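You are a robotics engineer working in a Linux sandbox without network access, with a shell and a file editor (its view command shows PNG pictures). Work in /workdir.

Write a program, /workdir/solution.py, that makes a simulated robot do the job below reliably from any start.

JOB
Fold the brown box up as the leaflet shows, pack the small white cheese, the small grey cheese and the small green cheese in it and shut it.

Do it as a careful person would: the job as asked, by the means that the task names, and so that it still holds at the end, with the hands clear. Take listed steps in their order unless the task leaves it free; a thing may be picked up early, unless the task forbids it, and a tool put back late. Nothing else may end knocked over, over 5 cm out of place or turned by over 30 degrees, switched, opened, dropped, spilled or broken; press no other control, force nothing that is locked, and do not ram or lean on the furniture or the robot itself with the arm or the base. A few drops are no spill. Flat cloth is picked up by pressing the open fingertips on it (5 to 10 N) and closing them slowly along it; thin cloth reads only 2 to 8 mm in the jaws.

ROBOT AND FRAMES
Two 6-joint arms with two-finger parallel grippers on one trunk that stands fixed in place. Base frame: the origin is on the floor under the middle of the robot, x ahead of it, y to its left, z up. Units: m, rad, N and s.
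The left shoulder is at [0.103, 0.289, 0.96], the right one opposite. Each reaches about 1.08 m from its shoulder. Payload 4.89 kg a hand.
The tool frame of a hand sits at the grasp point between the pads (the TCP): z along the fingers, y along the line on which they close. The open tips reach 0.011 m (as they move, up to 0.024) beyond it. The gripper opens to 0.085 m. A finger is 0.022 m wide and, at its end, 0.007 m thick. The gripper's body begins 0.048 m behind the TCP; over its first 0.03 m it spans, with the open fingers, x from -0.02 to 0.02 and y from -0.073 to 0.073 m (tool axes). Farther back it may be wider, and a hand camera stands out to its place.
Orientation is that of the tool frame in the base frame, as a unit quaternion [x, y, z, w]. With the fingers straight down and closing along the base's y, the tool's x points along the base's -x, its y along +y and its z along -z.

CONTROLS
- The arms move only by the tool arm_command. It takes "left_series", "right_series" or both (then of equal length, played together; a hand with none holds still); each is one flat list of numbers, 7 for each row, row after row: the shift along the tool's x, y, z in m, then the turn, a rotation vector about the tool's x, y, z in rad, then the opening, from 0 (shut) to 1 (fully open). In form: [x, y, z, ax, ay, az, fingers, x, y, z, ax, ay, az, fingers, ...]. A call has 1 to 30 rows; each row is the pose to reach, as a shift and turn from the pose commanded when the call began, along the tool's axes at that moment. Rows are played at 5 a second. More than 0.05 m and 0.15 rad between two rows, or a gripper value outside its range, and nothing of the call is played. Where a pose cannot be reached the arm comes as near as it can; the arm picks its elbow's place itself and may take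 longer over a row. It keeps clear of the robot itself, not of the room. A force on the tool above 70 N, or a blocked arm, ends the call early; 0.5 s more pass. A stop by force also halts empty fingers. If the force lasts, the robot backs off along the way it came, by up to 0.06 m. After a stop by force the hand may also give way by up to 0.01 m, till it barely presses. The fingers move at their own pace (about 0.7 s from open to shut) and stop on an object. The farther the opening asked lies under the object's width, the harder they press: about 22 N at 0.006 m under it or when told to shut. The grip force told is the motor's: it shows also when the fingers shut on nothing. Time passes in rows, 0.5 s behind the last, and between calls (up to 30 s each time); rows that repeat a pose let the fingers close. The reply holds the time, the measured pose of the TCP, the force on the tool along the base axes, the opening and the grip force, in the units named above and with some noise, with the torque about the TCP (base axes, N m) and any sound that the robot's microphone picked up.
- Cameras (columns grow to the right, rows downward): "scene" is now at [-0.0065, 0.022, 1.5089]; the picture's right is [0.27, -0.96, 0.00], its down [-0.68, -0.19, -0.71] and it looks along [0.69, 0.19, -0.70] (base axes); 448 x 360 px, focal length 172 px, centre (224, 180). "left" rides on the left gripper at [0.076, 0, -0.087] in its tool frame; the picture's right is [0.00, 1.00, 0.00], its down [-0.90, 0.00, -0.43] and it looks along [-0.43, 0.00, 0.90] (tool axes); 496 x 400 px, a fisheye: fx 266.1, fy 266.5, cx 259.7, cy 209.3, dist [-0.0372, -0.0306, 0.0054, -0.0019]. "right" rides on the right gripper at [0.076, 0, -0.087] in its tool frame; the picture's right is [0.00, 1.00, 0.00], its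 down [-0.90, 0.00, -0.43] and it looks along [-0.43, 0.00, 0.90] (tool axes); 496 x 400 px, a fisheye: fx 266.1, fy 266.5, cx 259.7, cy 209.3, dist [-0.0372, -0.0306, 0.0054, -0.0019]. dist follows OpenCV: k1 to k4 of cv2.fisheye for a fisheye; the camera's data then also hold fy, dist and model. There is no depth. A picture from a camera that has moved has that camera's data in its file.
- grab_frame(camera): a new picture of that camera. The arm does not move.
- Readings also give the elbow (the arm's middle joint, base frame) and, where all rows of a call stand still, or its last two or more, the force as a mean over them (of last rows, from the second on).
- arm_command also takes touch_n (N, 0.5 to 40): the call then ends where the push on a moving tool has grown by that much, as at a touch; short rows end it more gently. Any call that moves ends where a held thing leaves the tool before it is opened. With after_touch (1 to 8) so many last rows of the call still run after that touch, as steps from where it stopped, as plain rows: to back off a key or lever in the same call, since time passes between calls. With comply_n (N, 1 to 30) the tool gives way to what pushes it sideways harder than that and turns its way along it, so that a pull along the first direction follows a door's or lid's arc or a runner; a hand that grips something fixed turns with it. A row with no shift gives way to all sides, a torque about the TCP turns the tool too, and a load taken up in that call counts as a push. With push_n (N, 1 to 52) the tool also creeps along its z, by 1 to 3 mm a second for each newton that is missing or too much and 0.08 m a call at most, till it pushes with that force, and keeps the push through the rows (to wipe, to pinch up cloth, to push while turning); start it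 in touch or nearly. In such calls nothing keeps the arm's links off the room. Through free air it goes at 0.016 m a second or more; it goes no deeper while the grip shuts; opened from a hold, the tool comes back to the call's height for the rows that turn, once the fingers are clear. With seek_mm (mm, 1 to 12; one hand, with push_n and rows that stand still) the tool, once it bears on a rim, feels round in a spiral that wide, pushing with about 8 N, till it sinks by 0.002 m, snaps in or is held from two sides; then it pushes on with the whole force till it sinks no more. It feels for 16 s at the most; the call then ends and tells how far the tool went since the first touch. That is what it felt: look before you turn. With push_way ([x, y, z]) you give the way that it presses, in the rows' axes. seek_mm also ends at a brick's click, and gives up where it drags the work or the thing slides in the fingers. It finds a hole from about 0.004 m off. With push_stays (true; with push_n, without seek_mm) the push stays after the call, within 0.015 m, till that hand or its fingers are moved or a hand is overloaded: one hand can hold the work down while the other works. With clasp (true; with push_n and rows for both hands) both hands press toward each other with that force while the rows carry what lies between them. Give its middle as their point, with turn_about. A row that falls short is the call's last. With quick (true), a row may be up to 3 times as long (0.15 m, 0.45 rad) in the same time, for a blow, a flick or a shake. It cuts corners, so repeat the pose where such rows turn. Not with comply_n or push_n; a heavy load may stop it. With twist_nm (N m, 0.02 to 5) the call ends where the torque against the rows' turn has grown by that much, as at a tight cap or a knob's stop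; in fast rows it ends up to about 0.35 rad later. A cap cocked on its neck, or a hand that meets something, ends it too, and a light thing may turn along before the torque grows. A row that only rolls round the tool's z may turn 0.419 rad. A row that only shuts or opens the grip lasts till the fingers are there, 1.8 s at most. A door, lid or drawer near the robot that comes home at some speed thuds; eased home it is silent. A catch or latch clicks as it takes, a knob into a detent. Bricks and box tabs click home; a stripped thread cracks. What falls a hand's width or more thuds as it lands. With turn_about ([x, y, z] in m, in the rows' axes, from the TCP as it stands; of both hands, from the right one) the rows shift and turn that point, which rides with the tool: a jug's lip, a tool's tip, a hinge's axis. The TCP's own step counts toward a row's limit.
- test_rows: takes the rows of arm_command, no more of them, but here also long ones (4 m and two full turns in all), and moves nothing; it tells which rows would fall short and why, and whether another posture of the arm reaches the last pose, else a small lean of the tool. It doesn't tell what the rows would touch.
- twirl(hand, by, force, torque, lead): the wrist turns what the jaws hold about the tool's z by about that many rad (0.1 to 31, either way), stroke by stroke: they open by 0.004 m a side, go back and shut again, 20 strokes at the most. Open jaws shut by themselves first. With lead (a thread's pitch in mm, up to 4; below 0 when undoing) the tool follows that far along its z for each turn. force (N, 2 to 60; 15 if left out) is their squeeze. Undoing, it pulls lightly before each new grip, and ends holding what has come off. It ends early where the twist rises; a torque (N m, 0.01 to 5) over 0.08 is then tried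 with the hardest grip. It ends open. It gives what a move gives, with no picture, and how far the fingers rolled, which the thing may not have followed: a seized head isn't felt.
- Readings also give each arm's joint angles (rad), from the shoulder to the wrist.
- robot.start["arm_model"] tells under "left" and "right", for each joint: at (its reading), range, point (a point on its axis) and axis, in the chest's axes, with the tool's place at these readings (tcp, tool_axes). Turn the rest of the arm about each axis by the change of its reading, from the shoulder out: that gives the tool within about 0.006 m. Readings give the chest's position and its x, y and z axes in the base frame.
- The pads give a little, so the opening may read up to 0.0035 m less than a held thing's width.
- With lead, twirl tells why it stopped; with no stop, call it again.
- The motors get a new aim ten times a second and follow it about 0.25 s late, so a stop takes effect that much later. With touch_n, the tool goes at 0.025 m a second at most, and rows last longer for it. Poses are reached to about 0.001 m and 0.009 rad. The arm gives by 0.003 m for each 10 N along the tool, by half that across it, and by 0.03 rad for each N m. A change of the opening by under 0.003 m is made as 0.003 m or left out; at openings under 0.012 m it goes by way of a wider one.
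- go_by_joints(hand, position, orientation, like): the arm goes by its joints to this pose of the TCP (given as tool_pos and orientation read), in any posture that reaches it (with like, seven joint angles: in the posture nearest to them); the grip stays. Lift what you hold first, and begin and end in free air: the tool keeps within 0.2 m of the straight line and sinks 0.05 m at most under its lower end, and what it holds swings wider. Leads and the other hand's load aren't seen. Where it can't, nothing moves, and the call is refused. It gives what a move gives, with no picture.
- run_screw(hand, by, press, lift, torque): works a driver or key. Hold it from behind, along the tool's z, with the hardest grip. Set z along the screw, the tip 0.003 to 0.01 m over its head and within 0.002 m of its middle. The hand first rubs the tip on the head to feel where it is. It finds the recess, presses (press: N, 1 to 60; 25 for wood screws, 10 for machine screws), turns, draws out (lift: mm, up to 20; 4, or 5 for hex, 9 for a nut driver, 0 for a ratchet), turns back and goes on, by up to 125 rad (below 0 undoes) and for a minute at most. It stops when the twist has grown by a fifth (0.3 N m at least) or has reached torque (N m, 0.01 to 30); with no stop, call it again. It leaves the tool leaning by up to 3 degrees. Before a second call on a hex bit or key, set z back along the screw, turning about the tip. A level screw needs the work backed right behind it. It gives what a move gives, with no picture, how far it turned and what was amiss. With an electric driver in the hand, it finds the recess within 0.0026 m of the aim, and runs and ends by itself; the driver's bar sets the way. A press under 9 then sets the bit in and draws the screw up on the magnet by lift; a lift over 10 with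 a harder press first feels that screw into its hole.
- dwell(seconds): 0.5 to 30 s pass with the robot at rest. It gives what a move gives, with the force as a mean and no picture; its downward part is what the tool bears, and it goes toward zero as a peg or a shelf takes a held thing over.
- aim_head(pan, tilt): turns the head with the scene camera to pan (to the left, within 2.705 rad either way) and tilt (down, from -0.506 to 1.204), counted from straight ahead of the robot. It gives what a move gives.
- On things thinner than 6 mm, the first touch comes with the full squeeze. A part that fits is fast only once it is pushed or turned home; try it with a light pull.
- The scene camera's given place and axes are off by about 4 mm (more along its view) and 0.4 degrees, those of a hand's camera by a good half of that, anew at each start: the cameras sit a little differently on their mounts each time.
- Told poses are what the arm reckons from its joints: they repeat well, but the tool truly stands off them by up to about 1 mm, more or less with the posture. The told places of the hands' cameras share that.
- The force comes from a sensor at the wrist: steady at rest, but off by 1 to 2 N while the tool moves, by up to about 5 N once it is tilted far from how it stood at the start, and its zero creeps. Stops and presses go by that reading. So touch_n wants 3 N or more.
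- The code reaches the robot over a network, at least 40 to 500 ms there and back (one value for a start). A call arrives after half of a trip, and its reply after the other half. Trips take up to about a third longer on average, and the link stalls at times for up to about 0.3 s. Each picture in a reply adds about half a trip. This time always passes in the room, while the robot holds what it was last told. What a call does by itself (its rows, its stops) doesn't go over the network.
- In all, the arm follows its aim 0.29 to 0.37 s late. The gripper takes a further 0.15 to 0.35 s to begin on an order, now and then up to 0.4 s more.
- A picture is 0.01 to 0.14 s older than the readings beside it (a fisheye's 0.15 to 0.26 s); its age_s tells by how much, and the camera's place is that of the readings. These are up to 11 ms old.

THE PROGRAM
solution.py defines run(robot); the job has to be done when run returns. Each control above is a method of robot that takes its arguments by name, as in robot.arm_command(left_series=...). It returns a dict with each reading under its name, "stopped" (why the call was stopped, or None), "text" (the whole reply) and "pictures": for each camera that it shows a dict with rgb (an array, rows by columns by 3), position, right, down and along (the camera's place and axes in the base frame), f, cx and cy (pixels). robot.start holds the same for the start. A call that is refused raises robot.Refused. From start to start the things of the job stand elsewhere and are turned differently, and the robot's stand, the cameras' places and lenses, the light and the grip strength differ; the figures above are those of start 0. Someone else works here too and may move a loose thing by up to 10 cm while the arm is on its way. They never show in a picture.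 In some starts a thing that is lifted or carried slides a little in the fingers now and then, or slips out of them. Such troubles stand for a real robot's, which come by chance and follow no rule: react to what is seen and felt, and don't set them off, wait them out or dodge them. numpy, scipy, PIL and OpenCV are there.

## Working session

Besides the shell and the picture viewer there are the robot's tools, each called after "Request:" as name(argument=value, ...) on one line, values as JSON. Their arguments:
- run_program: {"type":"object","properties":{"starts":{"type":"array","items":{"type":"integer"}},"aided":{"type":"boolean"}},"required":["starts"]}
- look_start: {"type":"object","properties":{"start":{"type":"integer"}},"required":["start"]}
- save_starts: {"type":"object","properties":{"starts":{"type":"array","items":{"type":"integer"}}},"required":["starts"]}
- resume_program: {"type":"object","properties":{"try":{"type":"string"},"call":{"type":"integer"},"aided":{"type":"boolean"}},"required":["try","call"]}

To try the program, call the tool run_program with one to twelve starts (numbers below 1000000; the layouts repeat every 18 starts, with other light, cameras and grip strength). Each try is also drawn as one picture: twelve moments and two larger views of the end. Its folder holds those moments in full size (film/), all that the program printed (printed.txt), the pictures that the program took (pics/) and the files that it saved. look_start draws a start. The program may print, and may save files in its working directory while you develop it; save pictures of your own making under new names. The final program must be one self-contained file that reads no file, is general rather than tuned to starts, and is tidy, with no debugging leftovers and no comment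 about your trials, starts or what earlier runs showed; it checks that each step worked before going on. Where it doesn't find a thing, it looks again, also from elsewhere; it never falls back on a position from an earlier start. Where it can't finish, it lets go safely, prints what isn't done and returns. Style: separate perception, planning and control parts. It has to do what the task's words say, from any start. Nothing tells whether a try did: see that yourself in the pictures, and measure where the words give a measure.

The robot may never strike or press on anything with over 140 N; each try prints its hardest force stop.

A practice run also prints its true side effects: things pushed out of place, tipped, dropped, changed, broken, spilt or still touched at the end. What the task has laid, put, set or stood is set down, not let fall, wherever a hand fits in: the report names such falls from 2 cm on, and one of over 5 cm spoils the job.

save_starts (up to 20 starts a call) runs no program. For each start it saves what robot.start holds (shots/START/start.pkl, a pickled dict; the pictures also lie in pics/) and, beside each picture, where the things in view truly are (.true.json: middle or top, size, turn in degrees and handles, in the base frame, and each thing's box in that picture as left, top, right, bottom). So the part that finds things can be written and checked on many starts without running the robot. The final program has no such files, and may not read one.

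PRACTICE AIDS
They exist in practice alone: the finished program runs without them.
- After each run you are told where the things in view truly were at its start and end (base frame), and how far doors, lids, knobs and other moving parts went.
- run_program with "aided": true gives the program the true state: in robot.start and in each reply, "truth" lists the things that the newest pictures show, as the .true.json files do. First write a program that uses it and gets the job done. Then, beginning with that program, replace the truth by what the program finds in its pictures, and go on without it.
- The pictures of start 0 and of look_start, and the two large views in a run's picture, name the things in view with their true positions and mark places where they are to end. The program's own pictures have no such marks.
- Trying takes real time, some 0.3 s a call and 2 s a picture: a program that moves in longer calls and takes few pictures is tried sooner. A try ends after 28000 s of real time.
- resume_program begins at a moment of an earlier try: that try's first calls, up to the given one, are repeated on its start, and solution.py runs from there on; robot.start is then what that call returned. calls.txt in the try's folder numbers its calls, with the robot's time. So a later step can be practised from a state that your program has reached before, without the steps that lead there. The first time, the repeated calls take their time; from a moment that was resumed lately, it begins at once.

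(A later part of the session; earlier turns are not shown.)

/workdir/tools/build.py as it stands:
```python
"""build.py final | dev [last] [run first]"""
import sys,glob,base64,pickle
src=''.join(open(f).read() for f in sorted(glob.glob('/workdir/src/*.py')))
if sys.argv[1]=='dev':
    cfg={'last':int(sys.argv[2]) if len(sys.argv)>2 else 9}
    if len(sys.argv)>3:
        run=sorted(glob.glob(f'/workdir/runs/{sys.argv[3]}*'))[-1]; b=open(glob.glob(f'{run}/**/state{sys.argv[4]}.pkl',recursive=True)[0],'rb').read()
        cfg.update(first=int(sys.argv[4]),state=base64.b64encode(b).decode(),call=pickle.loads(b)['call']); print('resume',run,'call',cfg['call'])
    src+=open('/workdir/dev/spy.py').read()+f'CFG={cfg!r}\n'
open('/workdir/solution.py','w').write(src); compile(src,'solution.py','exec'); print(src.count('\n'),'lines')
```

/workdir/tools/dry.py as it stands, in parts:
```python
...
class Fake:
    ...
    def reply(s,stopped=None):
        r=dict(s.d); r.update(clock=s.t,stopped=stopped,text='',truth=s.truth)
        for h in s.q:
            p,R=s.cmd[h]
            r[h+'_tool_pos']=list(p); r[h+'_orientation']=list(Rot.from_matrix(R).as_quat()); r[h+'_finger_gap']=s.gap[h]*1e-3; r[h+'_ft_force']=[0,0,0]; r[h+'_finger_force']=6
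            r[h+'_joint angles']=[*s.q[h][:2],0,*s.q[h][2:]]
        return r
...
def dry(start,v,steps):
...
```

```bash
cd /workdir && cat tools/dry.py
```

```text
"""kinematic dry run of solution.py: reach, hand-hand clearance, table clearance"""
import sys,pickle,json,glob,numpy as np
sys.path.insert(0,'/workdir/tools')
from kin import *
def seg(a,b,r):
    n=max(2,int(np.linalg.norm(b-a)/0.015)+1); return [(*(a+(b-a)*t),r) for t in np.linspace(0,1,n)]
def tipr(gap): return (np.sqrt(57.5**2-(37-(85.4-gap)/2)**2)-33)*1e-3
def spheres(arm,q,gap):
    p,R,P,A=arm.fk(q); S={}
    lat=P[4]-P[3]; lat/=np.linalg.norm(lat); z=R[:,2]; wc=P[5]-0.1*z
    up=P[2]+lat*0.131
    S['upper']=seg(P[1],up,0.05); S['elbow']=seg(up+lat*0.02,P[2],0.065); S['fore']=seg(P[2],P[3],0.042)
    d=(wc-P[4])/np.linalg.norm(wc-P[4])
    S['w1']=seg(P[3]-lat*0.02,P[4],0.043); S['w2']=seg(P[4]-0.025*d,wc,0.043); S['w3']=seg(wc-0.025*z,P[5],0.043)
    S['palm']=seg(P[5],p-0.085*z,0.04)
    S['cam']=seg(p+R@[0.04,0,-0.115],p+R@[0.082,0,-0.102],0.024)
    t=tipr(gap); g=gap*5e-4; F=[]
    for s in (1,-1):
        for x in (-0.007,0.007):
            F+=seg(p+R@[x,s*(g+0.004),t-0.004],p+R@[x,s*(g+0.004),t-0.035],0.004)
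            F+=seg(p+R@[x,s*(g+0.008),t-0.037],p+R@[x,s*(g+0.022),t-0.05],0.009)
            F+=seg(p+R@[x,s*(g+0.022),t-0.05],p+R@[x,s*0.05,-0.08],0.01)
    S['finger']=F
    names=[k for k,v in S.items() for _ in v]
    return np.array([x for v in S.values() for x in v]),names
class Fake:
    class Refused(Exception): pass
    def __init__(s,start=14,box=None,init=None,verbose=True):
        d=pickle.load(open(f'/workdir/shots/{start}/start.pkl','rb')); s.arms=arms(start); s.verbose=verbose
        th={}
        for f in glob.glob(f'/workdir/shots/{start}/pics/*.true.json'):
            for t in json.load(open(f))['things']:
                if 'moves' not in t: th[t['name']]=t
        if box: th['brown box'].update(centre=[box[0],box[1],0.741],yaw=box[2])
        s.truth=list(th.values()); s.d=d; s.t=0; s.n=0
        s.q={h:a.at.copy() for h,a in s.arms.items()}; s.gap={h:85. for h in s.q}
        s.cmd={h:s.arms[h].fk(s.q[h])[:2] for h in s.q}; s.start=s.reply(); s.worst=[0,1,1]; s.tag=''; s.per={}
    def place(s,folder,call):
        pass
    def reply(s,stopped=None):
        r=dict(s.d); r.update(clock=s.t,stopped=stopped,text='',truth=s.truth)
        for h in s.q:
            p,R=s.cmd[h]
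            r[h+'_tool_pos']=list(p); r[h+'_orientation']=list(Rot.from_matrix(R).as_quat()); r[h+'_finger_gap']=s.gap[h]*1e-3; r[h+'_ft_force']=[0,0,0]; r[h+'_finger_force']=6
            r[h+'_joint angles']=[*s.q[h][:2],0,*s.q[h][2:]]
        return r
    def dwell(s,seconds): s.t+=seconds; s.n+=1; return s.reply()
    def aim_head(s,**k): return s.reply()
    def grab_frame(s,camera): s.n+=1; s.t+=0.5; return s.reply()
    def arm_command(s,left_series=None,right_series=None,**kw):
        ser={h:np.reshape(v,(-1,7)) for h,v in (('left',left_series),('right',right_series)) if v is not None}
        n=len(next(iter(ser.values()))); assert n<=30; c0=dict(s.cmd); s.n+=1; s.t+=n*0.2+0.8
        import inspect; fr=[f for f in inspect.stack(0)[1:] if f.function not in ('move','stay','lift','look')][0]
        if 'touch_n' in kw and fr.function in ('feel_hinge','hold_down','slide_blank','press_wall_top'):
            ser={h:v*([0.5 if kw['touch_n']>=4 else 0.76]*6+[1]) for h,v in ser.items()}
        we=(0,''); wc=(1,''); wt=(1,''); wl=(9,'')
        for k in range(n):
            for h,v in ser.items():
                p=c0[h][0]+c0[h][1]@v[k,:3]; R=c0[h][1]@Rot.from_rotvec(v[k,3:6]).as_matrix()
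                assert np.linalg.norm(p-s.cmd[h][0])<=0.0501 and Rot.from_matrix(R@s.cmd[h][1].T).magnitude()<=0.1501
                s.cmd[h]=(p,R); s.gap[h]=v[k,6]*85; a=s.arms[h]
                s.q[h],e=a.ik(p,R,s.q[h]); we=max(we,(e,h))
                m=np.minimum(s.q[h]-a.rng[:,0],a.rng[:,1]-s.q[h]); wl=min(wl,(m.min(),f'{h[0]}{m.argmin()}'))
            (A,an),(B,bn)=[spheres(s.arms[h],s.q[h],s.gap[h]) for h in ('left','right')]
            D=np.linalg.norm(A[:,None,:3]-B[None,:,:3],axis=2)-A[:,3:]-B[:,3]; i,j=np.unravel_index(D.argmin(),D.shape)
            wc=min(wc,(D.min(),an[i]+'/'+bn[j]))
            for X,nm,h in ((A,an,'L'),(B,bn,'R')):
                z=np.where((X[:,0]>0.56)&(np.array(nm)!='finger'),X[:,2]-X[:,3]-0.74,1); wt=min(wt,(z.min(),h+nm[z.argmin()]))
        bad=we[0]>3e-4 or wc[0]<0.015 or wt[0]<0.01 or wl[0]<0.15
        s.worst=[max(s.worst[0],we[0]),min(s.worst[1],wc[0]),min(s.worst[2],wt[0])]
        if s.verbose>1 or (bad and s.verbose):
            print(f'#{s.n} {fr.function}:{fr.lineno} ik {we[0]*1e3:.1f}{we[1][:1]} clear {wc[0]*1e3:.0f} {wc[1]} table {wt[0]*1e3:.0f} {wt[1]} limit {wl[0]:.2f} {wl[1]}',file=sys.stderr)
        r=s.reply('as much as was asked' if 'touch_n' in kw else None); r['text']='click' if 'push_n' in kw else ''; s.per[fr.function]=s.per.get(fr.function,0)+n*0.2+0.8; return r

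EDGES={0:(.624,.549,-.535),1:(.632,.55,-.583),2:(.64,.399,-.749),3:(.582,.501,-.553),4:(.586,.551,-.569),5:(.634,.454,-.747),6:(.58,.452,-.658),7:(.632,.498,-.605),8:(.636,.404,-.704),9:(.586,.502,-.654),10:(.58,.553,-.636),11:(.578,.399,-.655),12:(.588,.403,-.839),13:(.58,.35,-.777),14:(.588,.497,-.688),15:(.578,.4,-.629),16:(.59,.453,-.788),17:(.594,.348,-.833)}
def dry(start,v,steps):
    src=''.join(open(f).read() for f in sorted(glob.glob('/workdir/src/*.py')))
    src=src.replace('if not clasped','if False').replace('@ hinge.out > 3','@ hinge.out > -99')
    g={'__name__':'sol'}; exec(compile(src,'solution.py','exec'),g)
    f=Fake(start,verbose=v); th={t['name']:t for t in f.truth}; b=th['brown box']
    W={'box':g['Frame'](*b['centre'][:2],np.radians(b['yaw']+90)),**{k:np.array(th[f'small {k} cheese']['centre'][:2]) for k in g['CHEESES']}}
    class V:
        def __init__(s,*a): pass
    def tinit(s,views): s.front,s.left,s.right=EDGES[start]
    g['Table'].__init__=tinit
    sb,cc=g['slide_blank'],g['carry_cheese']
    def sb2(a,box,goal): sb(a,box,goal); W['box']=goal
    def cc2(a,hand,place,side,target,ts,tilt,h):
        cc(a,hand,place,side,target,ts,tilt,h); k=min(g['CHEESES'],key=lambda k:np.linalg.norm(W[k]-place)); W[k]=target
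        if h<40: print(f'   {hand} {k} {place.round(2)}->{target.round(2)} tilt {tilt:.0f}',file=sys.stderr)
    def lk(views,box,angles,states): return states[-1] if len(states[0])==1 else states[0]
    g.update(View=V,search_box=lambda *a:W['box'],fit_box=lambda *a,**k:W['box'],likeliest=lk,find_cheese=lambda v,k,*a:W[k],covered_places=lambda *a:np.zeros((0,2)),slide_blank=sb2,carry_cheese=cc2)
    job=g['Job'](f)
    for name,step in job.steps()[:steps]:
        if not job.attempt(step): break
    print('start',start,'calls',f.n,'time',round(f.t),'worst',np.round(np.array(f.worst)*1e3,1),{k:round(t) for k,t in f.per.items()} if v>1 or steps>5 else '',file=sys.stderr)
if __name__=='__main__':
    for s in (range(18) if sys.argv[1]=='all' else map(int,sys.argv[1].split(','))):
        dry(s,int(sys.argv[2]) if len(sys.argv)>2 else 1,int(sys.argv[3]) if len(sys.argv)>3 else 99)
```

```bash
cd /workdir && python3 - <<'E'
s=open('tools/dry.py').read()
s=s.replace("r=s.reply('as much as was asked' if 'touch_n' in kw else None)","r=s.reply('as much as was asked' if 'touch_n' in kw and fr.function!='grip_cheese' else None)")
s=s.replace("return states[-1] if len(states[0])==1 else states[0]","return states[0]").replace("if h<40:","if not h:")
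open('tools/dry.py','w').write(s)
E
python3 tools/dry.py 0,8 1 2>&1 | cut -c1-160 | tail -22; python3 tools/build.py dev
```

```text
   left white [0.68 0.22]->[0.68 0.28] tilt 12
   left grey [0.8  0.31]->[0.81 0.33] tilt 12
start 0 calls 262 time 461 worst [ 0.1 24.  39.3] {'find_things': 5, 'shift_cheese': 4, 'aim_at_cheese': 13, 'grip_cheese': 18, 'carry_cheese': 37, 'locate_box'
   right white [0.88 0.2 ]->[ 0.7  -0.46] tilt 31
   right grey [1.   0.02]->[ 0.93 -0.5 ] tilt 35
   left green [0.99 0.12]->[0.88 0.18] tilt 20
   right green [0.88 0.18]->[ 0.83 -0.52] tilt 28
#147 press_wall_top:911 ik 0.1l clear 40 w2/w3 table 87 Rpalm limit 0.13 l2
start 8 calls 284 time 511 worst [ 0.1 27.7 38.5] {'find_things': 4, 'shift_cheese': 9, 'aim_at_cheese': 26, 'grip_cheese': 25, 'carry_cheese': 58, 'locate_box'
1347 lines
```

Request:
run_program(starts=[1,2,3,4,5,6,7,9,10,12,15,17], aided=true)

```text
start 1: the program ran to its end; ended at 503 s after 252 calls; force stops 0; side effects: none; picture: runs/038_start1/film.png
truly, at the start (base frame, m): brown box middle [0.817, -0.061, 0.741], turned -175.0 degrees; small white cheese middle [0.675, 0.325, 0.749], turned 68.0 degrees; brown box inside top [0.818, -0.063, 0.743], turned -175.0 degrees; small grey cheese middle [0.921, 0.363, 0.749], turned 90.0 degrees; small green cheese middle [0.927, 0.251, 0.749], turned 88.0 degrees; brown box right side middle [0.707, -0.071, 0.741], turned to 0.0 degrees (shut 90.0, open 0.0); brown box right back ear middle [0.716, -0.176, 0.741], turned to 0.0 degrees (shut 90.0, open 0.0); brown box right front ear middle [0.697, 0.036, 0.741], turned to -0.0 degrees (shut 90.0, open 0.0); brown box right lid wing middle [0.735, -0.279, 0.741], turned to 0.0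 degrees (shut 90.0, open 0.0); brown box inner wall middle [0.803, 0.1, 0.741], turned to 0.0 degrees (shut 90.0, open 0.0); brown box back wall middle [0.827, -0.167, 0.741], turned to -0.0 degrees (shut 90.0, open 0.0); brown box wall top middle [0.806, 0.073, 0.741], turned to -0.0 degrees (shut 90.0, open 0.0); brown box lid middle [0.835, -0.268, 0.741], turned to 0.0 degrees (shut 90.0, open 0.0); brown box front wall middle [0.808, 0.045, 0.741], turned to -0.0 degrees (shut 90.0, open 0.0)
truly, at the end (base frame, m): brown box middle [0.742, -0.095, 0.741], turned 178.0 degrees; brown box inside top [0.741, -0.097, 0.743], turned 178.0 degrees; brown box wall top middle [0.744, -0.016, 0.791], turned to 85.7 degrees (shut 90.0, open 0.0); brown box lid flap middle [0.744, -0.025, 0.77], turned to 86.8 degrees (shut 90.0, open 0.0); brown box front wall middle [0.744, -0.013, 0.766], turned to 89.4 degrees (shut 90.0, open 0.0); brown box inner wall middle [0.744, -0.02, 0.767], turned to 93.5 degrees (shut 90.0, open 0.0); brown box right front ear middle [0.686, -0.015, 0.766], turned to 89.6 degrees (shut 90.0, open 0.0); brown box lid middle [0.741, -0.102, 0.79], turned to 92.9 degrees (shut 90.0, open 0.0); brown box back wall middle [0.739, -0.178, 0.766], turned to 87.4 degrees (shut 90.0, open 0.0); brown box right back ear middle [0.68, -0.171, 0.766], turned to 89.4 degrees (shut 90.0, open 0.0); brown box right lid wing middle [0.66, -0.096, 0.771], turned to 90.3 degrees (shut 90.0, open 0.0); brown box right side middle [0.655, -0.092, 0.766], turned to 89.3 degrees (shut 90.0, open 0.0); brown box left side middle [0.828, -0.098, 0.766], turned to 89.3 degrees (shut 90.0, open 0.0)
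truly, parts that move: brown box right side turns from 90 (shut) to 0 (open) degrees: 0 at the start, 0 to 141 on the way, 89.3 at the end; brown box right back ear turns from 90 (shut) to 0 (open) degrees: 0 at the start, -13.4 to 160.7 on the way, 89.4 at the end; brown box right front ear turns from 90 (shut) to 0 (open) degrees: -0 at the start, -13.4 to 146.7 on the way, 89.6 at the end; brown box right lid wing turns from 90 (shut) to 0 (open) degrees: 0 at the start, 0 to 156.9 on the way, 90.3 at the end; brown box inner wall turns from 90 (shut) to 0 (open) degrees: 0 at the start, 0 to 128.2 on the way, 93.5 at the end; brown box back wall turns from 90 (shut) to 0 (open) degrees: -0 at the start, -1.1 to 90.6 on the way, 87.4 at the end; brown box wall top turns from 90 (shut) to 0 (open) degrees: -0 at the start, -0 to 90.5 on the way, 85.7 at the end; brown box lid turns from 90 (shut) to 0 (open) degrees: 0 at the start, -0.3 to 92.9 on the way, 92.9 at the end
done Rs=89 Rfe=90 Lfe=90 Rbe=89 fw=89 wt=86 iw=94 bw=87 lid=93 flap=87 Rw=90

start 2: the program ran to its end; ended at 509 s after 272 calls; force stops 0; side effects: none; picture: runs/038_start2/film.png
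truly, at the start (base frame, m): brown box middle [0.837, -0.155, 0.741], turned -162.0 degrees; small white cheese middle [0.724, 0.049, 0.749], turned 84.0 degrees; brown box inside top [0.837, -0.157, 0.743], turned -162.0 degrees; small grey cheese middle [0.865, 0.132, 0.749], turned -65.0 degrees; small green cheese middle [0.829, 0.232, 0.749], turned -26.0 degrees; brown box right back ear middle [0.765, -0.291, 0.741], turned to 0.0 degrees (shut 90.0, open 0.0); brown box right side middle [0.731, -0.19, 0.741], turned to 0.0 degrees (shut 90.0, open 0.0); brown box right lid wing middle [0.808, -0.387, 0.741], turned to 0.0 degrees (shut 90.0, open 0.0); brown box back wall middle [0.87, -0.256, 0.741], turned to -0.0 degrees (shut 90.0, open 0.0); brown box right front ear middle [0.698, -0.088, 0.741], turned to -0.0 degrees (shut 90.0, open 0.0); brown box lid middle [0.902, -0.352, 0.741], turned to 0.0 degrees (shut 90.0, open 0.0); brown box front wall middle [0.803, -0.054, 0.741], turned to -0.0 degrees (shut 90.0, open 0.0); brown box inner wall middle [0.786, -0.002, 0.741], turned to 0.0 degrees (shut 90.0, open 0.0); brown box wall top middle [0.795, -0.028, 0.741], turned to -0.0 degrees (shut 90.0, open 0.0); brown box lid flap middle [0.933, -0.444, 0.741], turned to 0.0 degrees (shut 90.0, open 0.0); brown box left back ear middle [0.976, -0.221, 0.741], turned to 0.0 degrees (shut 90.0, open 0.0)
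truly, at the end (base frame, m): brown box middle [0.744, -0.097, 0.741], turned -180.0 degrees; brown box wall top middle [0.744, -0.019, 0.791], turned to 85.3 degrees (shut 90.0, open 0.0); brown box lid flap middle [0.744, -0.027, 0.77], turned to 86.7 degrees (shut 90.0, open 0.0); brown box front wall middle [0.744, -0.016, 0.766], turned to 89.4 degrees (shut 90.0, open 0.0); brown box inner wall middle [0.744, -0.023, 0.767], turned to 93.8 degrees (shut 90.0, open 0.0); brown box right front ear middle [0.686, -0.019, 0.766], turned to 89.6 degrees (shut 90.0, open 0.0); brown box lid middle [0.744, -0.105, 0.79], turned to 92.9 degrees (shut 90.0, open 0.0); brown box back wall middle [0.744, -0.18, 0.766], turned to 87.4 degrees (shut 90.0, open 0.0); brown box right back ear middle [0.685, -0.176, 0.766], turned to 89.4 degrees (shut 90.0, open 0.0); brown box right lid wing middle [0.662, -0.102, 0.771], turned to 90.2 degrees (shut 90.0, open 0.0); brown box right side middle [0.657, -0.098, 0.766], turned to 89.3 degrees (shut 90.0, open 0.0); brown box left side middle [0.831, -0.097, 0.766], turned to 89.3 degrees (shut 90.0, open 0.0); box leaflet middle [1.122, -0.176, 0.873], turned -85.0 degrees
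truly, parts that move: brown box right back ear turns from 90 (shut) to 0 (open) degrees: 0 at the start, -10.1 to 158.9 on the way, 89.4 at the end; brown box right side turns from 90 (shut) to 0 (open) degrees: 0 at the start, 0 to 139.4 on the way, 89.3 at the end; brown box right lid wing turns from 90 (shut) to 0 (open) degrees: 0 at the start, 0 to 157 on the way, 90.2 at the end; brown box back wall turns from 90 (shut) to 0 (open) degrees: -0 at the start, -1.2 to 90.6 on the way, 87.4 at the end; brown box right front ear turns from 90 (shut) to 0 (open) degrees: -0 at the start, -10.1 to 146.7 on the way, 89.6 at the end; brown box lid turns from 90 (shut) to 0 (open) degrees: 0 at the start, -0.4 to 92.9 on the way, 92.9 at the end; brown box front wall turns from 90 (shut) to 0 (open) degrees: -0 at the start, -0.1 to 91.3 on the way, 89.4 at the end; brown box inner wall turns from 90 (shut) to 0 (open) degrees: 0 at the start, 0 to 126.2 on the way, 93.8 at the end
done Rs=89 Rfe=90 Lfe=90 Rbe=89 fw=89 wt=85 iw=94 bw=87 lid=93 flap=87 Rw=90

start 3: the program ran to its end; ended at 551 s after 306 calls; force stops 0; side effects: none; picture: runs/038_start3/film.png
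truly, at the start (base frame, m): brown box middle [0.73, 0.013, 0.741], turned -164.0 degrees; small white cheese middle [0.652, 0.215, 0.749], turned 48.0 degrees; brown box inside top [0.73, 0.011, 0.743], turned -164.0 degrees; small grey cheese middle [0.952, 0.074, 0.749], turned 24.0 degrees; small green cheese middle [0.915, 0.205, 0.749], turned -173.0 degrees; brown box right back ear middle [0.653, -0.12, 0.741], turned to 0.0 degrees (shut 90.0, open 0.0); brown box right side middle [0.623, -0.018, 0.741], turned to 0.0 degrees (shut 90.0, open 0.0); brown box right lid wing middle [0.692, -0.217, 0.741], turned to 0.0 degrees (shut 90.0, open 0.0); brown box right front ear middle [0.593, 0.085, 0.741], turned to -0.0 degrees (shut 90.0, open 0.0); brown box back wall middle [0.76, -0.089, 0.741], turned to -0.0 degrees (shut 90.0, open 0.0); brown box inner wall middle [0.685, 0.168, 0.741], turned to 0.0 degrees (shut 90.0, open 0.0); brown box lid middle [0.788, -0.186, 0.741], turned to 0.0 degrees (shut 90.0, open 0.0); brown box wall top middle [0.692, 0.142, 0.741], turned to -0.0 degrees (shut 90.0, open 0.0); brown box front wall middle [0.7, 0.115, 0.741], turned to -0.0 degrees (shut 90.0, open 0.0); brown box left front ear middle [0.806, 0.147, 0.741], turned to -0.0 degrees (shut 90.0, open 0.0); brown box lid flap middle [0.815, -0.279, 0.741], turned to 0.0 degrees (shut 90.0, open 0.0)
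truly, at the end (base frame, m): brown box middle [0.752, -0.115, 0.741], turned -177.0 degrees; brown box wall top middle [0.749, -0.037, 0.791], turned to 85.3 degrees (shut 90.0, open 0.0); brown box lid flap middle [0.749, -0.045, 0.773], turned to 87.8 degrees (shut 90.0, open 0.0); brown box front wall middle [0.748, -0.034, 0.766], turned to 89.4 degrees (shut 90.0, open 0.0); brown box inner wall middle [0.749, -0.041, 0.767], turned to 93.9 degrees (shut 90.0, open 0.0); brown box right front ear middle [0.691, -0.04, 0.766], turned to 89.6 degrees (shut 90.0, open 0.0); brown box lid middle [0.753, -0.123, 0.792], turned to 91.6 degrees (shut 90.0, open 0.0); brown box back wall middle [0.756, -0.198, 0.766], turned to 87.3 degrees (shut 90.0, open 0.0); brown box right back ear middle [0.697, -0.197, 0.766], turned to 89.4 degrees (shut 90.0, open 0.0); brown box right lid wing middle [0.67, -0.123, 0.773], turned to 87.7 degrees (shut 90.0, open 0.0); brown box right side middle [0.666, -0.12, 0.766], turned to 89.1 degrees (shut 90.0, open 0.0); brown box left side middle [0.839, -0.111, 0.766], turned to 89.1 degrees (shut 90.0, open 0.0); box leaflet middle [1.163, -0.215, 0.873], turned -94.0 degrees
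truly, parts that move: brown box right back ear turns from 90 (shut) to 0 (open) degrees: 0 at the start, -7.5 to 161.8 on the way, 89.4 at the end; brown box right side turns from 90 (shut) to 0 (open) degrees: 0 at the start, 0 to 138.2 on the way, 89.1 at the end; brown box right lid wing turns from 90 (shut) to 0 (open) degrees: 0 at the start, 0 to 149.9 on the way, 87.7 at the end; brown box right front ear turns from 90 (shut) to 0 (open) degrees: -0 at the start, -7.6 to 146.4 on the way, 89.6 at the end; brown box back wall turns from 90 (shut) to 0 (open) degrees: -0 at the start, -1.3 to 90.6 on the way, 87.3 at the end; brown box inner wall turns from 90 (shut) to 0 (open) degrees: 0 at the start, 0 to 126.2 on the way, 93.9 at the end; brown box lid turns from 90 (shut) to 0 (open) degrees: 0 at the start, -0.3 to 91.6 on the way, 91.6 at the end; brown box wall top turns from 90 (shut) to 0 (open) degrees: -0 at the start, -0 to 89.7 on the way, 85.3 at the end
done Rs=89 Rfe=90 Lfe=90 Rbe=89 fw=89 wt=85 iw=94 bw=87 lid=92 flap=88 Rw=88

start 4: the program ran to its end; ended at 635 s after 312 calls; force stops 2, the hardest at 92 N; side effects: none; picture: runs/038_start4/film.png
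truly, at the start (base frame, m): brown box middle [0.752, -0.058, 0.741], turned -158.0 degrees; small white cheese middle [0.761, 0.202, 0.749], turned -169.0 degrees; brown box inside top [0.753, -0.06, 0.743], turned -158.0 degrees; small grey cheese middle [0.884, 0.177, 0.749], turned 57.0 degrees; small green cheese middle [0.76, 0.314, 0.749], turned -148.0 degrees; brown box right side middle [0.649, -0.101, 0.741], turned to 0.0 degrees (shut 90.0, open 0.0); brown box right back ear middle [0.69, -0.199, 0.741], turned to 0.0 degrees (shut 90.0, open 0.0); brown box right front ear middle [0.608, -0.001, 0.741], turned to -0.0 degrees (shut 90.0, open 0.0); brown box back wall middle [0.793, -0.157, 0.741], turned to -0.0 degrees (shut 90.0, open 0.0); brown box front wall middle [0.711, 0.04, 0.741], turned to -0.0 degrees (shut 90.0, open 0.0); brown box wall top middle [0.701, 0.066, 0.741], turned to -0.0 degrees (shut 90.0, open 0.0); brown box right lid wing middle [0.739, -0.291, 0.741], turned to 0.0 degrees (shut 90.0, open 0.0); brown box inner wall middle [0.69, 0.091, 0.741], turned to 0.0 degrees (shut 90.0, open 0.0); brown box lid middle [0.831, -0.25, 0.741], turned to 0.0 degrees (shut 90.0, open 0.0); brown box left side middle [0.855, -0.016, 0.741], turned to 0.0 degrees (shut 90.0, open 0.0); brown box left back ear middle [0.895, -0.114, 0.741], turned to 0.0 degrees (shut 90.0, open 0.0)
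truly, at the end (base frame, m): brown box middle [0.748, -0.057, 0.741], turned 180.0 degrees; small white cheese middle [0.789, -0.05, 0.752], turned -153.0 degrees; brown box inside top [0.748, -0.059, 0.743], turned 180.0 degrees; small grey cheese middle [0.712, -0.049, 0.752], turned 73.0 degrees; small green cheese middle [0.749, -0.101, 0.752], turned 132.0 degrees; brown box lid flap middle [0.748, -0.146, 0.919], turned to 50.5 degrees (shut 90.0, open 0.0); brown box lid middle [0.748, -0.174, 0.833], turned to 79.8 degrees (shut 90.0, open 0.0); brown box wall top middle [0.748, 0.021, 0.791], turned to 76.7 degrees (shut 90.0, open 0.0); brown box right lid wing middle [0.665, -0.155, 0.833], turned to 88.3 degrees (shut 90.0, open 0.0); brown box inner wall middle [0.748, 0.017, 0.768], turned to 102.2 degrees (shut 90.0, open 0.0); brown box left lid wing middle [0.831, -0.156, 0.833], turned to 87.2 degrees (shut 90.0, open 0.0); brown box front wall middle [0.748, 0.024, 0.766], turned to 89.6 degrees (shut 90.0, open 0.0); brown box right front ear middle [0.69, 0.021, 0.767], turned to 89.9 degrees (shut 90.0, open 0.0); brown box right side middle [0.661, -0.057, 0.766], turned to 88.4 degrees (shut 90.0, open 0.0); brown box back wall middle [0.748, -0.162, 0.749], turned to 18.6 degrees (shut 90.0, open 0.0); brown box right back ear middle [0.687, -0.129, 0.767], turned to 103.5 degrees (shut 90.0, open 0.0)
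truly, parts that move: brown box right side turns from 90 (shut) to 0 (open) degrees: 0 at the start, 0 to 138.1 on the way, 88.4 at the end; brown box right back ear turns from 90 (shut) to 0 (open) degrees: 0 at the start, -7.2 to 172 on the way, 103.5 at the end; brown box right front ear turns from 90 (shut) to 0 (open) degrees: -0 at the start, -7.3 to 148.9 on the way, 89.9 at the end; brown box back wall turns from 90 (shut) to 0 (open) degrees: -0 at the start, -1 to 73.6 on the way, 18.6 at the end; brown box front wall turns from 90 (shut) to 0 (open) degrees: -0 at the start, -0.2 to 91 on the way, 89.6 at the end; brown box wall top turns from 90 (shut) to 0 (open) degrees: -0 at the start, -0 to 82.1 on the way, 76.7 at the end; brown box right lid wing turns from 90 (shut) to 0 (open) degrees: 0 at the start, 0 to 151.9 on the way, 88.3 at the end; brown box inner wall turns from 90 (shut) to 0 (open) degrees: 0 at the start, 0 to 126.5 on the way, 102.2 at the end
shut_lid: stopped in row 4 (right hand): the force on the tool passed its limit at 85 N (the readings are from after the stop); the commanded pose is now the measured one
shut_lid: stopped in row 3 (right hand): the force on the tool passed its limit at 92 N (the readings are from after the stop); the commanded pose is now the measured one
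shut: the lid does not stay shut
FAILED at 9 shut the box

start 5: the program ran to its end; ended at 682 s after 368 calls; force stops 0; side effects: none; picture: runs/038_start5/film.png
truly, at the start (base frame, m): brown box middle [0.78, -0.139, 0.741], turned -172.0 degrees; small white cheese middle [1.054, 0.163, 0.749], turned 167.0 degrees; brown box inside top [0.781, -0.14, 0.743], turned -172.0 degrees; small grey cheese middle [0.736, 0.109, 0.749], turned -17.0 degrees; small green cheese middle [0.943, 0.004, 0.749], turned 6.0 degrees; brown box right back ear middle [0.686, -0.259, 0.741], turned to 0.0 degrees (shut 90.0, open 0.0); brown box right lid wing middle [0.711, -0.362, 0.741], turned to 0.0 degrees (shut 90.0, open 0.0); brown box back wall middle [0.796, -0.244, 0.741], turned to -0.0 degrees (shut 90.0, open 0.0); brown box right side middle [0.67, -0.155, 0.741], turned to 0.0 degrees (shut 90.0, open 0.0); brown box lid middle [0.81, -0.344, 0.741], turned to 0.0 degrees (shut 90.0, open 0.0); brown box lid flap middle [0.824, -0.439, 0.741], turned to 0.0 degrees (shut 90.0, open 0.0); brown box left lid wing middle [0.911, -0.332, 0.741], turned to 0.0 degrees (shut 90.0, open 0.0); brown box right front ear middle [0.655, -0.049, 0.741], turned to -0.0 degrees (shut 90.0, open 0.0); brown box left back ear middle [0.906, -0.227, 0.741], turned to 0.0 degrees (shut 90.0, open 0.0); brown box front wall middle [0.765, -0.034, 0.741], turned to -0.0 degrees (shut 90.0, open 0.0); brown box left side middle [0.89, -0.123, 0.741], turned to 0.0 degrees (shut 90.0, open 0.0)
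truly, at the end (base frame, m): brown box middle [0.744, -0.105, 0.741], turned -178.0 degrees; brown box wall top middle [0.741, -0.027, 0.791], turned to 86.3 degrees (shut 90.0, open 0.0); brown box lid flap middle [0.742, -0.035, 0.771], turned to 87.2 degrees (shut 90.0, open 0.0); brown box front wall middle [0.741, -0.023, 0.766], turned to 89.4 degrees (shut 90.0, open 0.0); brown box inner wall middle [0.742, -0.03, 0.767], turned to 92.9 degrees (shut 90.0, open 0.0); brown box right front ear middle [0.684, -0.028, 0.766], turned to 89.6 degrees (shut 90.0, open 0.0); brown box lid middle [0.744, -0.112, 0.791], turned to 92.3 degrees (shut 90.0, open 0.0); brown box back wall middle [0.746, -0.188, 0.766], turned to 87.4 degrees (shut 90.0, open 0.0); brown box right back ear middle [0.687, -0.185, 0.766], turned to 89.4 degrees (shut 90.0, open 0.0); brown box right lid wing middle [0.662, -0.111, 0.772], turned to 89.0 degrees (shut 90.0, open 0.0); brown box right side middle [0.657, -0.108, 0.766], turned to 89.2 degrees (shut 90.0, open 0.0); brown box left lid wing middle [0.827, -0.107, 0.772], turned to 87.7 degrees (shut 90.0, open 0.0); brown box left side middle [0.831, -0.103, 0.766], turned to 89.2 degrees (shut 90.0, open 0.0); box leaflet middle [1.095, -0.356, 0.873], turned -98.0 degrees
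truly, parts that move: brown box right back ear turns from 90 (shut) to 0 (open) degrees: 0 at the start, -13.1 to 166.2 on the way, 89.4 at the end; brown box right lid wing turns from 90 (shut) to 0 (open) degrees: 0 at the start, 0 to 154.5 on the way, 89 at the end; brown box back wall turns from 90 (shut) to 0 (open) degrees: -0 at the start, -1.2 to 90.6 on the way, 87.4 at the end; brown box right side turns from 90 (shut) to 0 (open) degrees: 0 at the start, 0 to 140.9 on the way, 89.2 at the end; brown box lid turns from 90 (shut) to 0 (open) degrees: 0 at the start, -0.4 to 92.3 on the way, 92.3 at the end; brown box lid flap turns from 90 (shut) to 0 (open) degrees: 0 at the start, 0 to 99.5 on the way, 87.2 at the end; brown box left lid wing turns from 90 (shut) to 0 (open) degrees: 0 at the start, 0 to 151.6 on the way, 87.7 at the end; brown box right front ear turns from 90 (shut) to 0 (open) degrees: -0 at the start, -13.1 to 148.3 on the way, 89.6 at the end
roll_front: the card does not lift
roll_front: the edge of the card is not where it was seen
roll_front: the card does not lift
done Rs=89 Rfe=90 Lfe=90 Rbe=89 fw=89 wt=86 iw=93 bw=87 lid=92 flap=87 Rw=89

start 6: the program ran to its end; ended at 616 s after 273 calls; force stops 0; side effects: none; picture: runs/038_start6/film.png
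truly, at the start (base frame, m): brown box middle [0.756, -0.168, 0.741], turned -177.0 degrees; small white cheese middle [0.747, 0.215, 0.749], turned -67.0 degrees; brown box inside top [0.757, -0.169, 0.743], turned -177.0 degrees; small grey cheese middle [0.832, 0.158, 0.749], turned 162.0 degrees; small green cheese middle [1.048, 0.081, 0.749], turned 65.0 degrees; brown box right side middle [0.645, -0.174, 0.741], turned to 0.0 degrees (shut 90.0, open 0.0); brown box right back ear middle [0.651, -0.279, 0.741], turned to 0.0 degrees (shut 90.0, open 0.0); brown box right front ear middle [0.64, -0.066, 0.741], turned to -0.0 degrees (shut 90.0, open 0.0); brown box right lid wing middle [0.667, -0.383, 0.741], turned to 0.0 degrees (shut 90.0, open 0.0); brown box back wall middle [0.762, -0.274, 0.741], turned to -0.0 degrees (shut 90.0, open 0.0); brown box front wall middle [0.751, -0.062, 0.741], turned to -0.0 degrees (shut 90.0, open 0.0); brown box wall top middle [0.749, -0.034, 0.741], turned to -0.0 degrees (shut 90.0, open 0.0); brown box lid middle [0.767, -0.375, 0.741], turned to 0.0 degrees (shut 90.0, open 0.0); brown box inner wall middle [0.748, -0.006, 0.741], turned to 0.0 degrees (shut 90.0, open 0.0); brown box left side middle [0.867, -0.162, 0.741], turned to 0.0 degrees (shut 90.0, open 0.0); brown box left back ear middle [0.873, -0.267, 0.741], turned to 0.0 degrees (shut 90.0, open 0.0)
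truly, at the end (base frame, m): brown box middle [0.747, -0.094, 0.741], turned 180.0 degrees; brown box wall top middle [0.747, -0.015, 0.791], turned to 86.5 degrees (shut 90.0, open 0.0); brown box lid flap middle [0.747, -0.024, 0.77], turned to 86.8 degrees (shut 90.0, open 0.0); brown box front wall middle [0.747, -0.012, 0.766], turned to 89.4 degrees (shut 90.0, open 0.0); brown box inner wall middle [0.747, -0.019, 0.767], turned to 92.6 degrees (shut 90.0, open 0.0); brown box right front ear middle [0.689, -0.015, 0.766], turned to 89.6 degrees (shut 90.0, open 0.0); brown box lid middle [0.746, -0.101, 0.79], turned to 92.8 degrees (shut 90.0, open 0.0); brown box back wall middle [0.746, -0.177, 0.766], turned to 87.4 degrees (shut 90.0, open 0.0); brown box right back ear middle [0.687, -0.172, 0.766], turned to 89.4 degrees (shut 90.0, open 0.0); brown box right lid wing middle [0.664, -0.097, 0.771], turned to 87.8 degrees (shut 90.0, open 0.0); brown box right side middle [0.66, -0.093, 0.766], turned to 89.3 degrees (shut 90.0, open 0.0); brown box left side middle [0.833, -0.094, 0.766], turned to 89.3 degrees (shut 90.0, open 0.0); box leaflet middle [1.033, -0.207, 0.873], turned -93.0 degrees
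truly, parts that move: brown box right side turns from 90 (shut) to 0 (open) degrees: 0 at the start, 0 to 138.5 on the way, 89.3 at the end; brown box right back ear turns from 90 (shut) to 0 (open) degrees: 0 at the start, -8.3 to 160.9 on the way, 89.4 at the end; brown box right front ear turns from 90 (shut) to 0 (open) degrees: -0 at the start, -8.3 to 148.4 on the way, 89.6 at the end; brown box right lid wing turns from 90 (shut) to 0 (open) degrees: 0 at the start, 0 to 150.4 on the way, 87.8 at the end; brown box back wall turns from 90 (shut) to 0 (open) degrees: -0 at the start, -1.2 to 90.6 on the way, 87.4 at the end; brown box front wall turns from 90 (shut) to 0 (open) degrees: -0 at the start, -0.2 to 90.6 on the way, 89.4 at the end; brown box wall top turns from 90 (shut) to 0 (open) degrees: -0 at the start, -0 to 90.8 on the way, 86.5 at the end; brown box lid turns from 90 (shut) to 0 (open) degrees: 0 at the start, -0.3 to 92.8 on the way, 92.8 at the end
done Rs=89 Rfe=90 Lfe=90 Rbe=89 fw=89 wt=86 iw=93 bw=87 lid=93 flap=87 Rw=88

start 7: the program ran to its end; ended at 579 s after 263 calls; force stops 0; side effects: none; picture: runs/038_start7/film.png
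truly, at the start (base frame, m): brown box middle [0.837, -0.118, 0.741], turned 162.0 degrees; small white cheese middle [0.701, 0.189, 0.749], turned 138.0 degrees; brown box inside top [0.836, -0.12, 0.743], turned 162.0 degrees; small grey cheese middle [0.86, 0.137, 0.749], turned 77.0 degrees; small green cheese middle [0.828, 0.267, 0.749], turned -87.0 degrees; brown box right back ear middle [0.699, -0.185, 0.741], turned to 0.0 degrees (shut 90.0, open 0.0); brown box right lid wing middle [0.676, -0.287, 0.741], turned to 0.0 degrees (shut 90.0, open 0.0); brown box right side middle [0.731, -0.084, 0.741], turned to 0.0 degrees (shut 90.0, open 0.0); brown box back wall middle [0.804, -0.219, 0.741], turned to -0.0 degrees (shut 90.0, open 0.0); brown box lid middle [0.773, -0.315, 0.741], turned to 0.0 degrees (shut 90.0, open 0.0); brown box right front ear middle [0.764, 0.018, 0.741], turned to -0.0 degrees (shut 90.0, open 0.0); brown box lid flap middle [0.744, -0.407, 0.741], turned to 0.0 degrees (shut 90.0, open 0.0); brown box inner wall middle [0.886, 0.036, 0.741], turned to 0.0 degrees (shut 90.0, open 0.0); brown box front wall middle [0.869, -0.017, 0.741], turned to -0.0 degrees (shut 90.0, open 0.0); brown box wall top middle [0.878, 0.01, 0.741], turned to -0.0 degrees (shut 90.0, open 0.0); brown box left back ear middle [0.91, -0.253, 0.741], turned to 0.0 degrees (shut 90.0, open 0.0)
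truly, at the end (base frame, m): brown box middle [0.748, -0.098, 0.741], turned -180.0 degrees; brown box inside top [0.748, -0.099, 0.743], turned -180.0 degrees; brown box wall top middle [0.747, -0.019, 0.791], turned to 85.6 degrees (shut 90.0, open 0.0); brown box front wall middle [0.747, -0.016, 0.766], turned to 89.4 degrees (shut 90.0, open 0.0); brown box inner wall middle [0.747, -0.023, 0.767], turned to 93.7 degrees (shut 90.0, open 0.0); brown box lid flap middle [0.747, -0.027, 0.768], turned to 86.1 degrees (shut 90.0, open 0.0); brown box right front ear middle [0.69, -0.019, 0.766], turned to 89.6 degrees (shut 90.0, open 0.0); brown box lid middle [0.748, -0.105, 0.789], turned to 93.4 degrees (shut 90.0, open 0.0); brown box back wall middle [0.748, -0.18, 0.766], turned to 87.5 degrees (shut 90.0, open 0.0); brown box right back ear middle [0.688, -0.176, 0.766], turned to 89.5 degrees (shut 90.0, open 0.0); brown box right lid wing middle [0.666, -0.102, 0.77], turned to 90.3 degrees (shut 90.0, open 0.0); brown box right side middle [0.661, -0.098, 0.766], turned to 89.4 degrees (shut 90.0, open 0.0); brown box left side middle [0.834, -0.097, 0.766], turned to 89.4 degrees (shut 90.0, open 0.0); box leaflet middle [1.143, -0.267, 0.873], turned -83.0 degrees
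truly, parts that move: brown box right back ear turns from 90 (shut) to 0 (open) degrees: 0 at the start, -11.2 to 164 on the way, 89.5 at the end; brown box right lid wing turns from 90 (shut) to 0 (open) degrees: 0 at the start, 0 to 156.2 on the way, 90.3 at the end; brown box right side turns from 90 (shut) to 0 (open) degrees: 0 at the start, 0 to 139.9 on the way, 89.4 at the end; brown box back wall turns from 90 (shut) to 0 (open) degrees: -0 at the start, -1.1 to 90.6 on the way, 87.5 at the end; brown box lid turns from 90 (shut) to 0 (open) degrees: 0 at the start, -0.3 to 93.4 on the way, 93.4 at the end; brown box right front ear turns from 90 (shut) to 0 (open) degrees: -0 at the start, -11.2 to 147.5 on the way, 89.6 at the end; brown box lid flap turns from 90 (shut) to 0 (open) degrees: 0 at the start, 0 to 97.7 on the way, 86.1 at the end; brown box inner wall turns from 90 (shut) to 0 (open) degrees: 0 at the start, 0 to 129.1 on the way, 93.7 at the end
done Rs=89 Rfe=90 Lfe=90 Rbe=90 fw=89 wt=86 iw=94 bw=88 lid=93 flap=86 Rw=90

start 9: the program ran to its end; ended at 318 s after 162 calls; force stops 0; side effects: none; picture: runs/038_start9/film.png
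truly, at the start (base frame, m): brown box middle [0.774, -0.073, 0.741], turned 166.0 degrees; small white cheese middle [0.976, 0.031, 0.749], turned -178.0 degrees; brown box inside top [0.773, -0.074, 0.743], turned 166.0 degrees; small grey cheese middle [0.963, 0.202, 0.749], turned 137.0 degrees; small green cheese middle [0.746, 0.209, 0.749], turned 149.0 degrees; brown box right lid wing middle [0.626, -0.253, 0.741], turned to 0.0 degrees (shut 90.0, open 0.0); brown box right back ear middle [0.641, -0.149, 0.741], turned to 0.0 degrees (shut 90.0, open 0.0); brown box lid middle [0.724, -0.274, 0.741], turned to 0.0 degrees (shut 90.0, open 0.0); brown box right side middle [0.666, -0.046, 0.741], turned to 0.0 degrees (shut 90.0, open 0.0); brown box back wall middle [0.748, -0.176, 0.741], turned to -0.0 degrees (shut 90.0, open 0.0); brown box lid flap middle [0.701, -0.367, 0.741], turned to 0.0 degrees (shut 90.0, open 0.0); brown box left lid wing middle [0.821, -0.301, 0.741], turned to 0.0 degrees (shut 90.0, open 0.0); brown box right front ear middle [0.692, 0.058, 0.741], turned to -0.0 degrees (shut 90.0, open 0.0); brown box left back ear middle [0.856, -0.202, 0.741], turned to 0.0 degrees (shut 90.0, open 0.0)
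truly, at the end (base frame, m): brown box middle [0.774, -0.073, 0.741], turned 166.0 degrees; small white cheese middle [0.969, 0.042, 0.749], turned -178.0 degrees; brown box inside top [0.773, -0.074, 0.743], turned 166.0 degrees; small grey cheese middle [0.963, 0.202, 0.749], turned 137.0 degrees; small green cheese middle [0.746, 0.209, 0.749], turned 149.0 degrees; brown box right back ear middle [0.641, -0.149, 0.741], turned to 0.0 degrees (shut 90.0, open 0.0); brown box right lid wing middle [0.626, -0.253, 0.741], turned to 0.0 degrees (shut 90.0, open 0.0); brown box right side middle [0.666, -0.046, 0.741], turned to 0.0 degrees (shut 90.0, open 0.0); brown box back wall middle [0.748, -0.176, 0.741], turned to -0.0 degrees (shut 90.0, open 0.0); brown box lid middle [0.724, -0.274, 0.741], turned to 0.0 degrees (shut 90.0, open 0.0); brown box lid flap middle [0.701, -0.367, 0.741], turned to 0.0 degrees (shut 90.0, open 0.0); brown box right front ear middle [0.692, 0.058, 0.741], turned to -0.0 degrees (shut 90.0, open 0.0); brown box left back ear middle [0.856, -0.202, 0.741], turned to 0.0 degrees (shut 90.0, open 0.0); brown box left lid wing middle [0.821, -0.301, 0.741], turned to 0.0 degrees (shut 90.0, open 0.0); brown box front wall middle [0.799, 0.031, 0.741], turned to -0.0 degrees (shut 90.0, open 0.0); brown box left side middle [0.882, -0.099, 0.741], turned to 0.0 degrees (shut 90.0, open 0.0)
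truly, parts that move: brown box right lid wing turns from 90 (shut) to 0 (open) degrees: 0 at the start, 0 to 0 on the way, 0 at the end; brown box right back ear turns from 90 (shut) to 0 (open) degrees: 0 at the start, 0 to 0 on the way, 0 at the end; brown box lid turns from 90 (shut) to 0 (open) degrees: 0 at the start, 0 to 0 on the way, 0 at the end; brown box right side turns from 90 (shut) to 0 (open) degrees: 0 at the start, 0 to 0 on the way, 0 at the end; brown box back wall turns from 90 (shut) to 0 (open) degrees: -0 at the start, -0 to -0 on the way, -0 at the end; brown box lid flap turns from 90 (shut) to 0 (open) degrees: 0 at the start, 0 to 0 on the way, 0 at the end; brown box left lid wing turns from 90 (shut) to 0 (open) degrees: 0 at the start, 0 to 0 on the way, 0 at the end; brown box right front ear turns from 90 (shut) to 0 (open) degrees: -0 at the start, -0 to -0 on the way, -0 at the end
shift_cheese: the cheese slipped out of the jaws
shift_cheese: the jaws closed on nothing
shift_cheese: the jaws closed on nothing
shift_cheese: the jaws closed on nothing
shift_cheese: the jaws closed on nothing
shift_cheese: the jaws closed on nothing
shift_cheese: the jaws closed on nothing
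shift_cheese: the jaws closed on nothing
shift_cheese: the jaws closed on nothing
shift_cheese: the jaws closed on nothing
shift_cheese: the jaws closed on nothing
shift_cheese: the jaws closed on nothing
lay_out: the cheeses cannot be moved out of the way
FAILED at 1 lay the blank out

start 10: the program ran to its end; ended at 552 s after 277 calls; force stops 0; side effects: none; picture: runs/038_start10/film.png
truly, at the start (base frame, m): brown box middle [0.737, -0.012, 0.741], turned -151.0 degrees; small white cheese middle [0.908, 0.174, 0.749], turned 20.0 degrees; brown box inside top [0.738, -0.013, 0.743], turned -151.0 degrees; small grey cheese middle [0.743, 0.311, 0.749], turned -140.0 degrees; small green cheese middle [0.8, 0.211, 0.749], turned -61.0 degrees; brown box right back ear middle [0.69, -0.158, 0.741], turned to 0.0 degrees (shut 90.0, open 0.0); brown box right side middle [0.639, -0.065, 0.741], turned to 0.0 degrees (shut 90.0, open 0.0); brown box inner wall middle [0.66, 0.13, 0.741], turned to 0.0 degrees (shut 90.0, open 0.0); brown box right front ear middle [0.588, 0.03, 0.741], turned to -0.0 degrees (shut 90.0, open 0.0); brown box wall top middle [0.673, 0.106, 0.741], turned to -0.0 degrees (shut 90.0, open 0.0); brown box right lid wing middle [0.749, -0.245, 0.741], turned to 0.0 degrees (shut 90.0, open 0.0); brown box front wall middle [0.686, 0.082, 0.741], turned to -0.0 degrees (shut 90.0, open 0.0); brown box back wall middle [0.788, -0.105, 0.741], turned to -0.0 degrees (shut 90.0, open 0.0); brown box left front ear middle [0.783, 0.136, 0.741], turned to -0.0 degrees (shut 90.0, open 0.0); brown box lid middle [0.836, -0.194, 0.741], turned to 0.0 degrees (shut 90.0, open 0.0)
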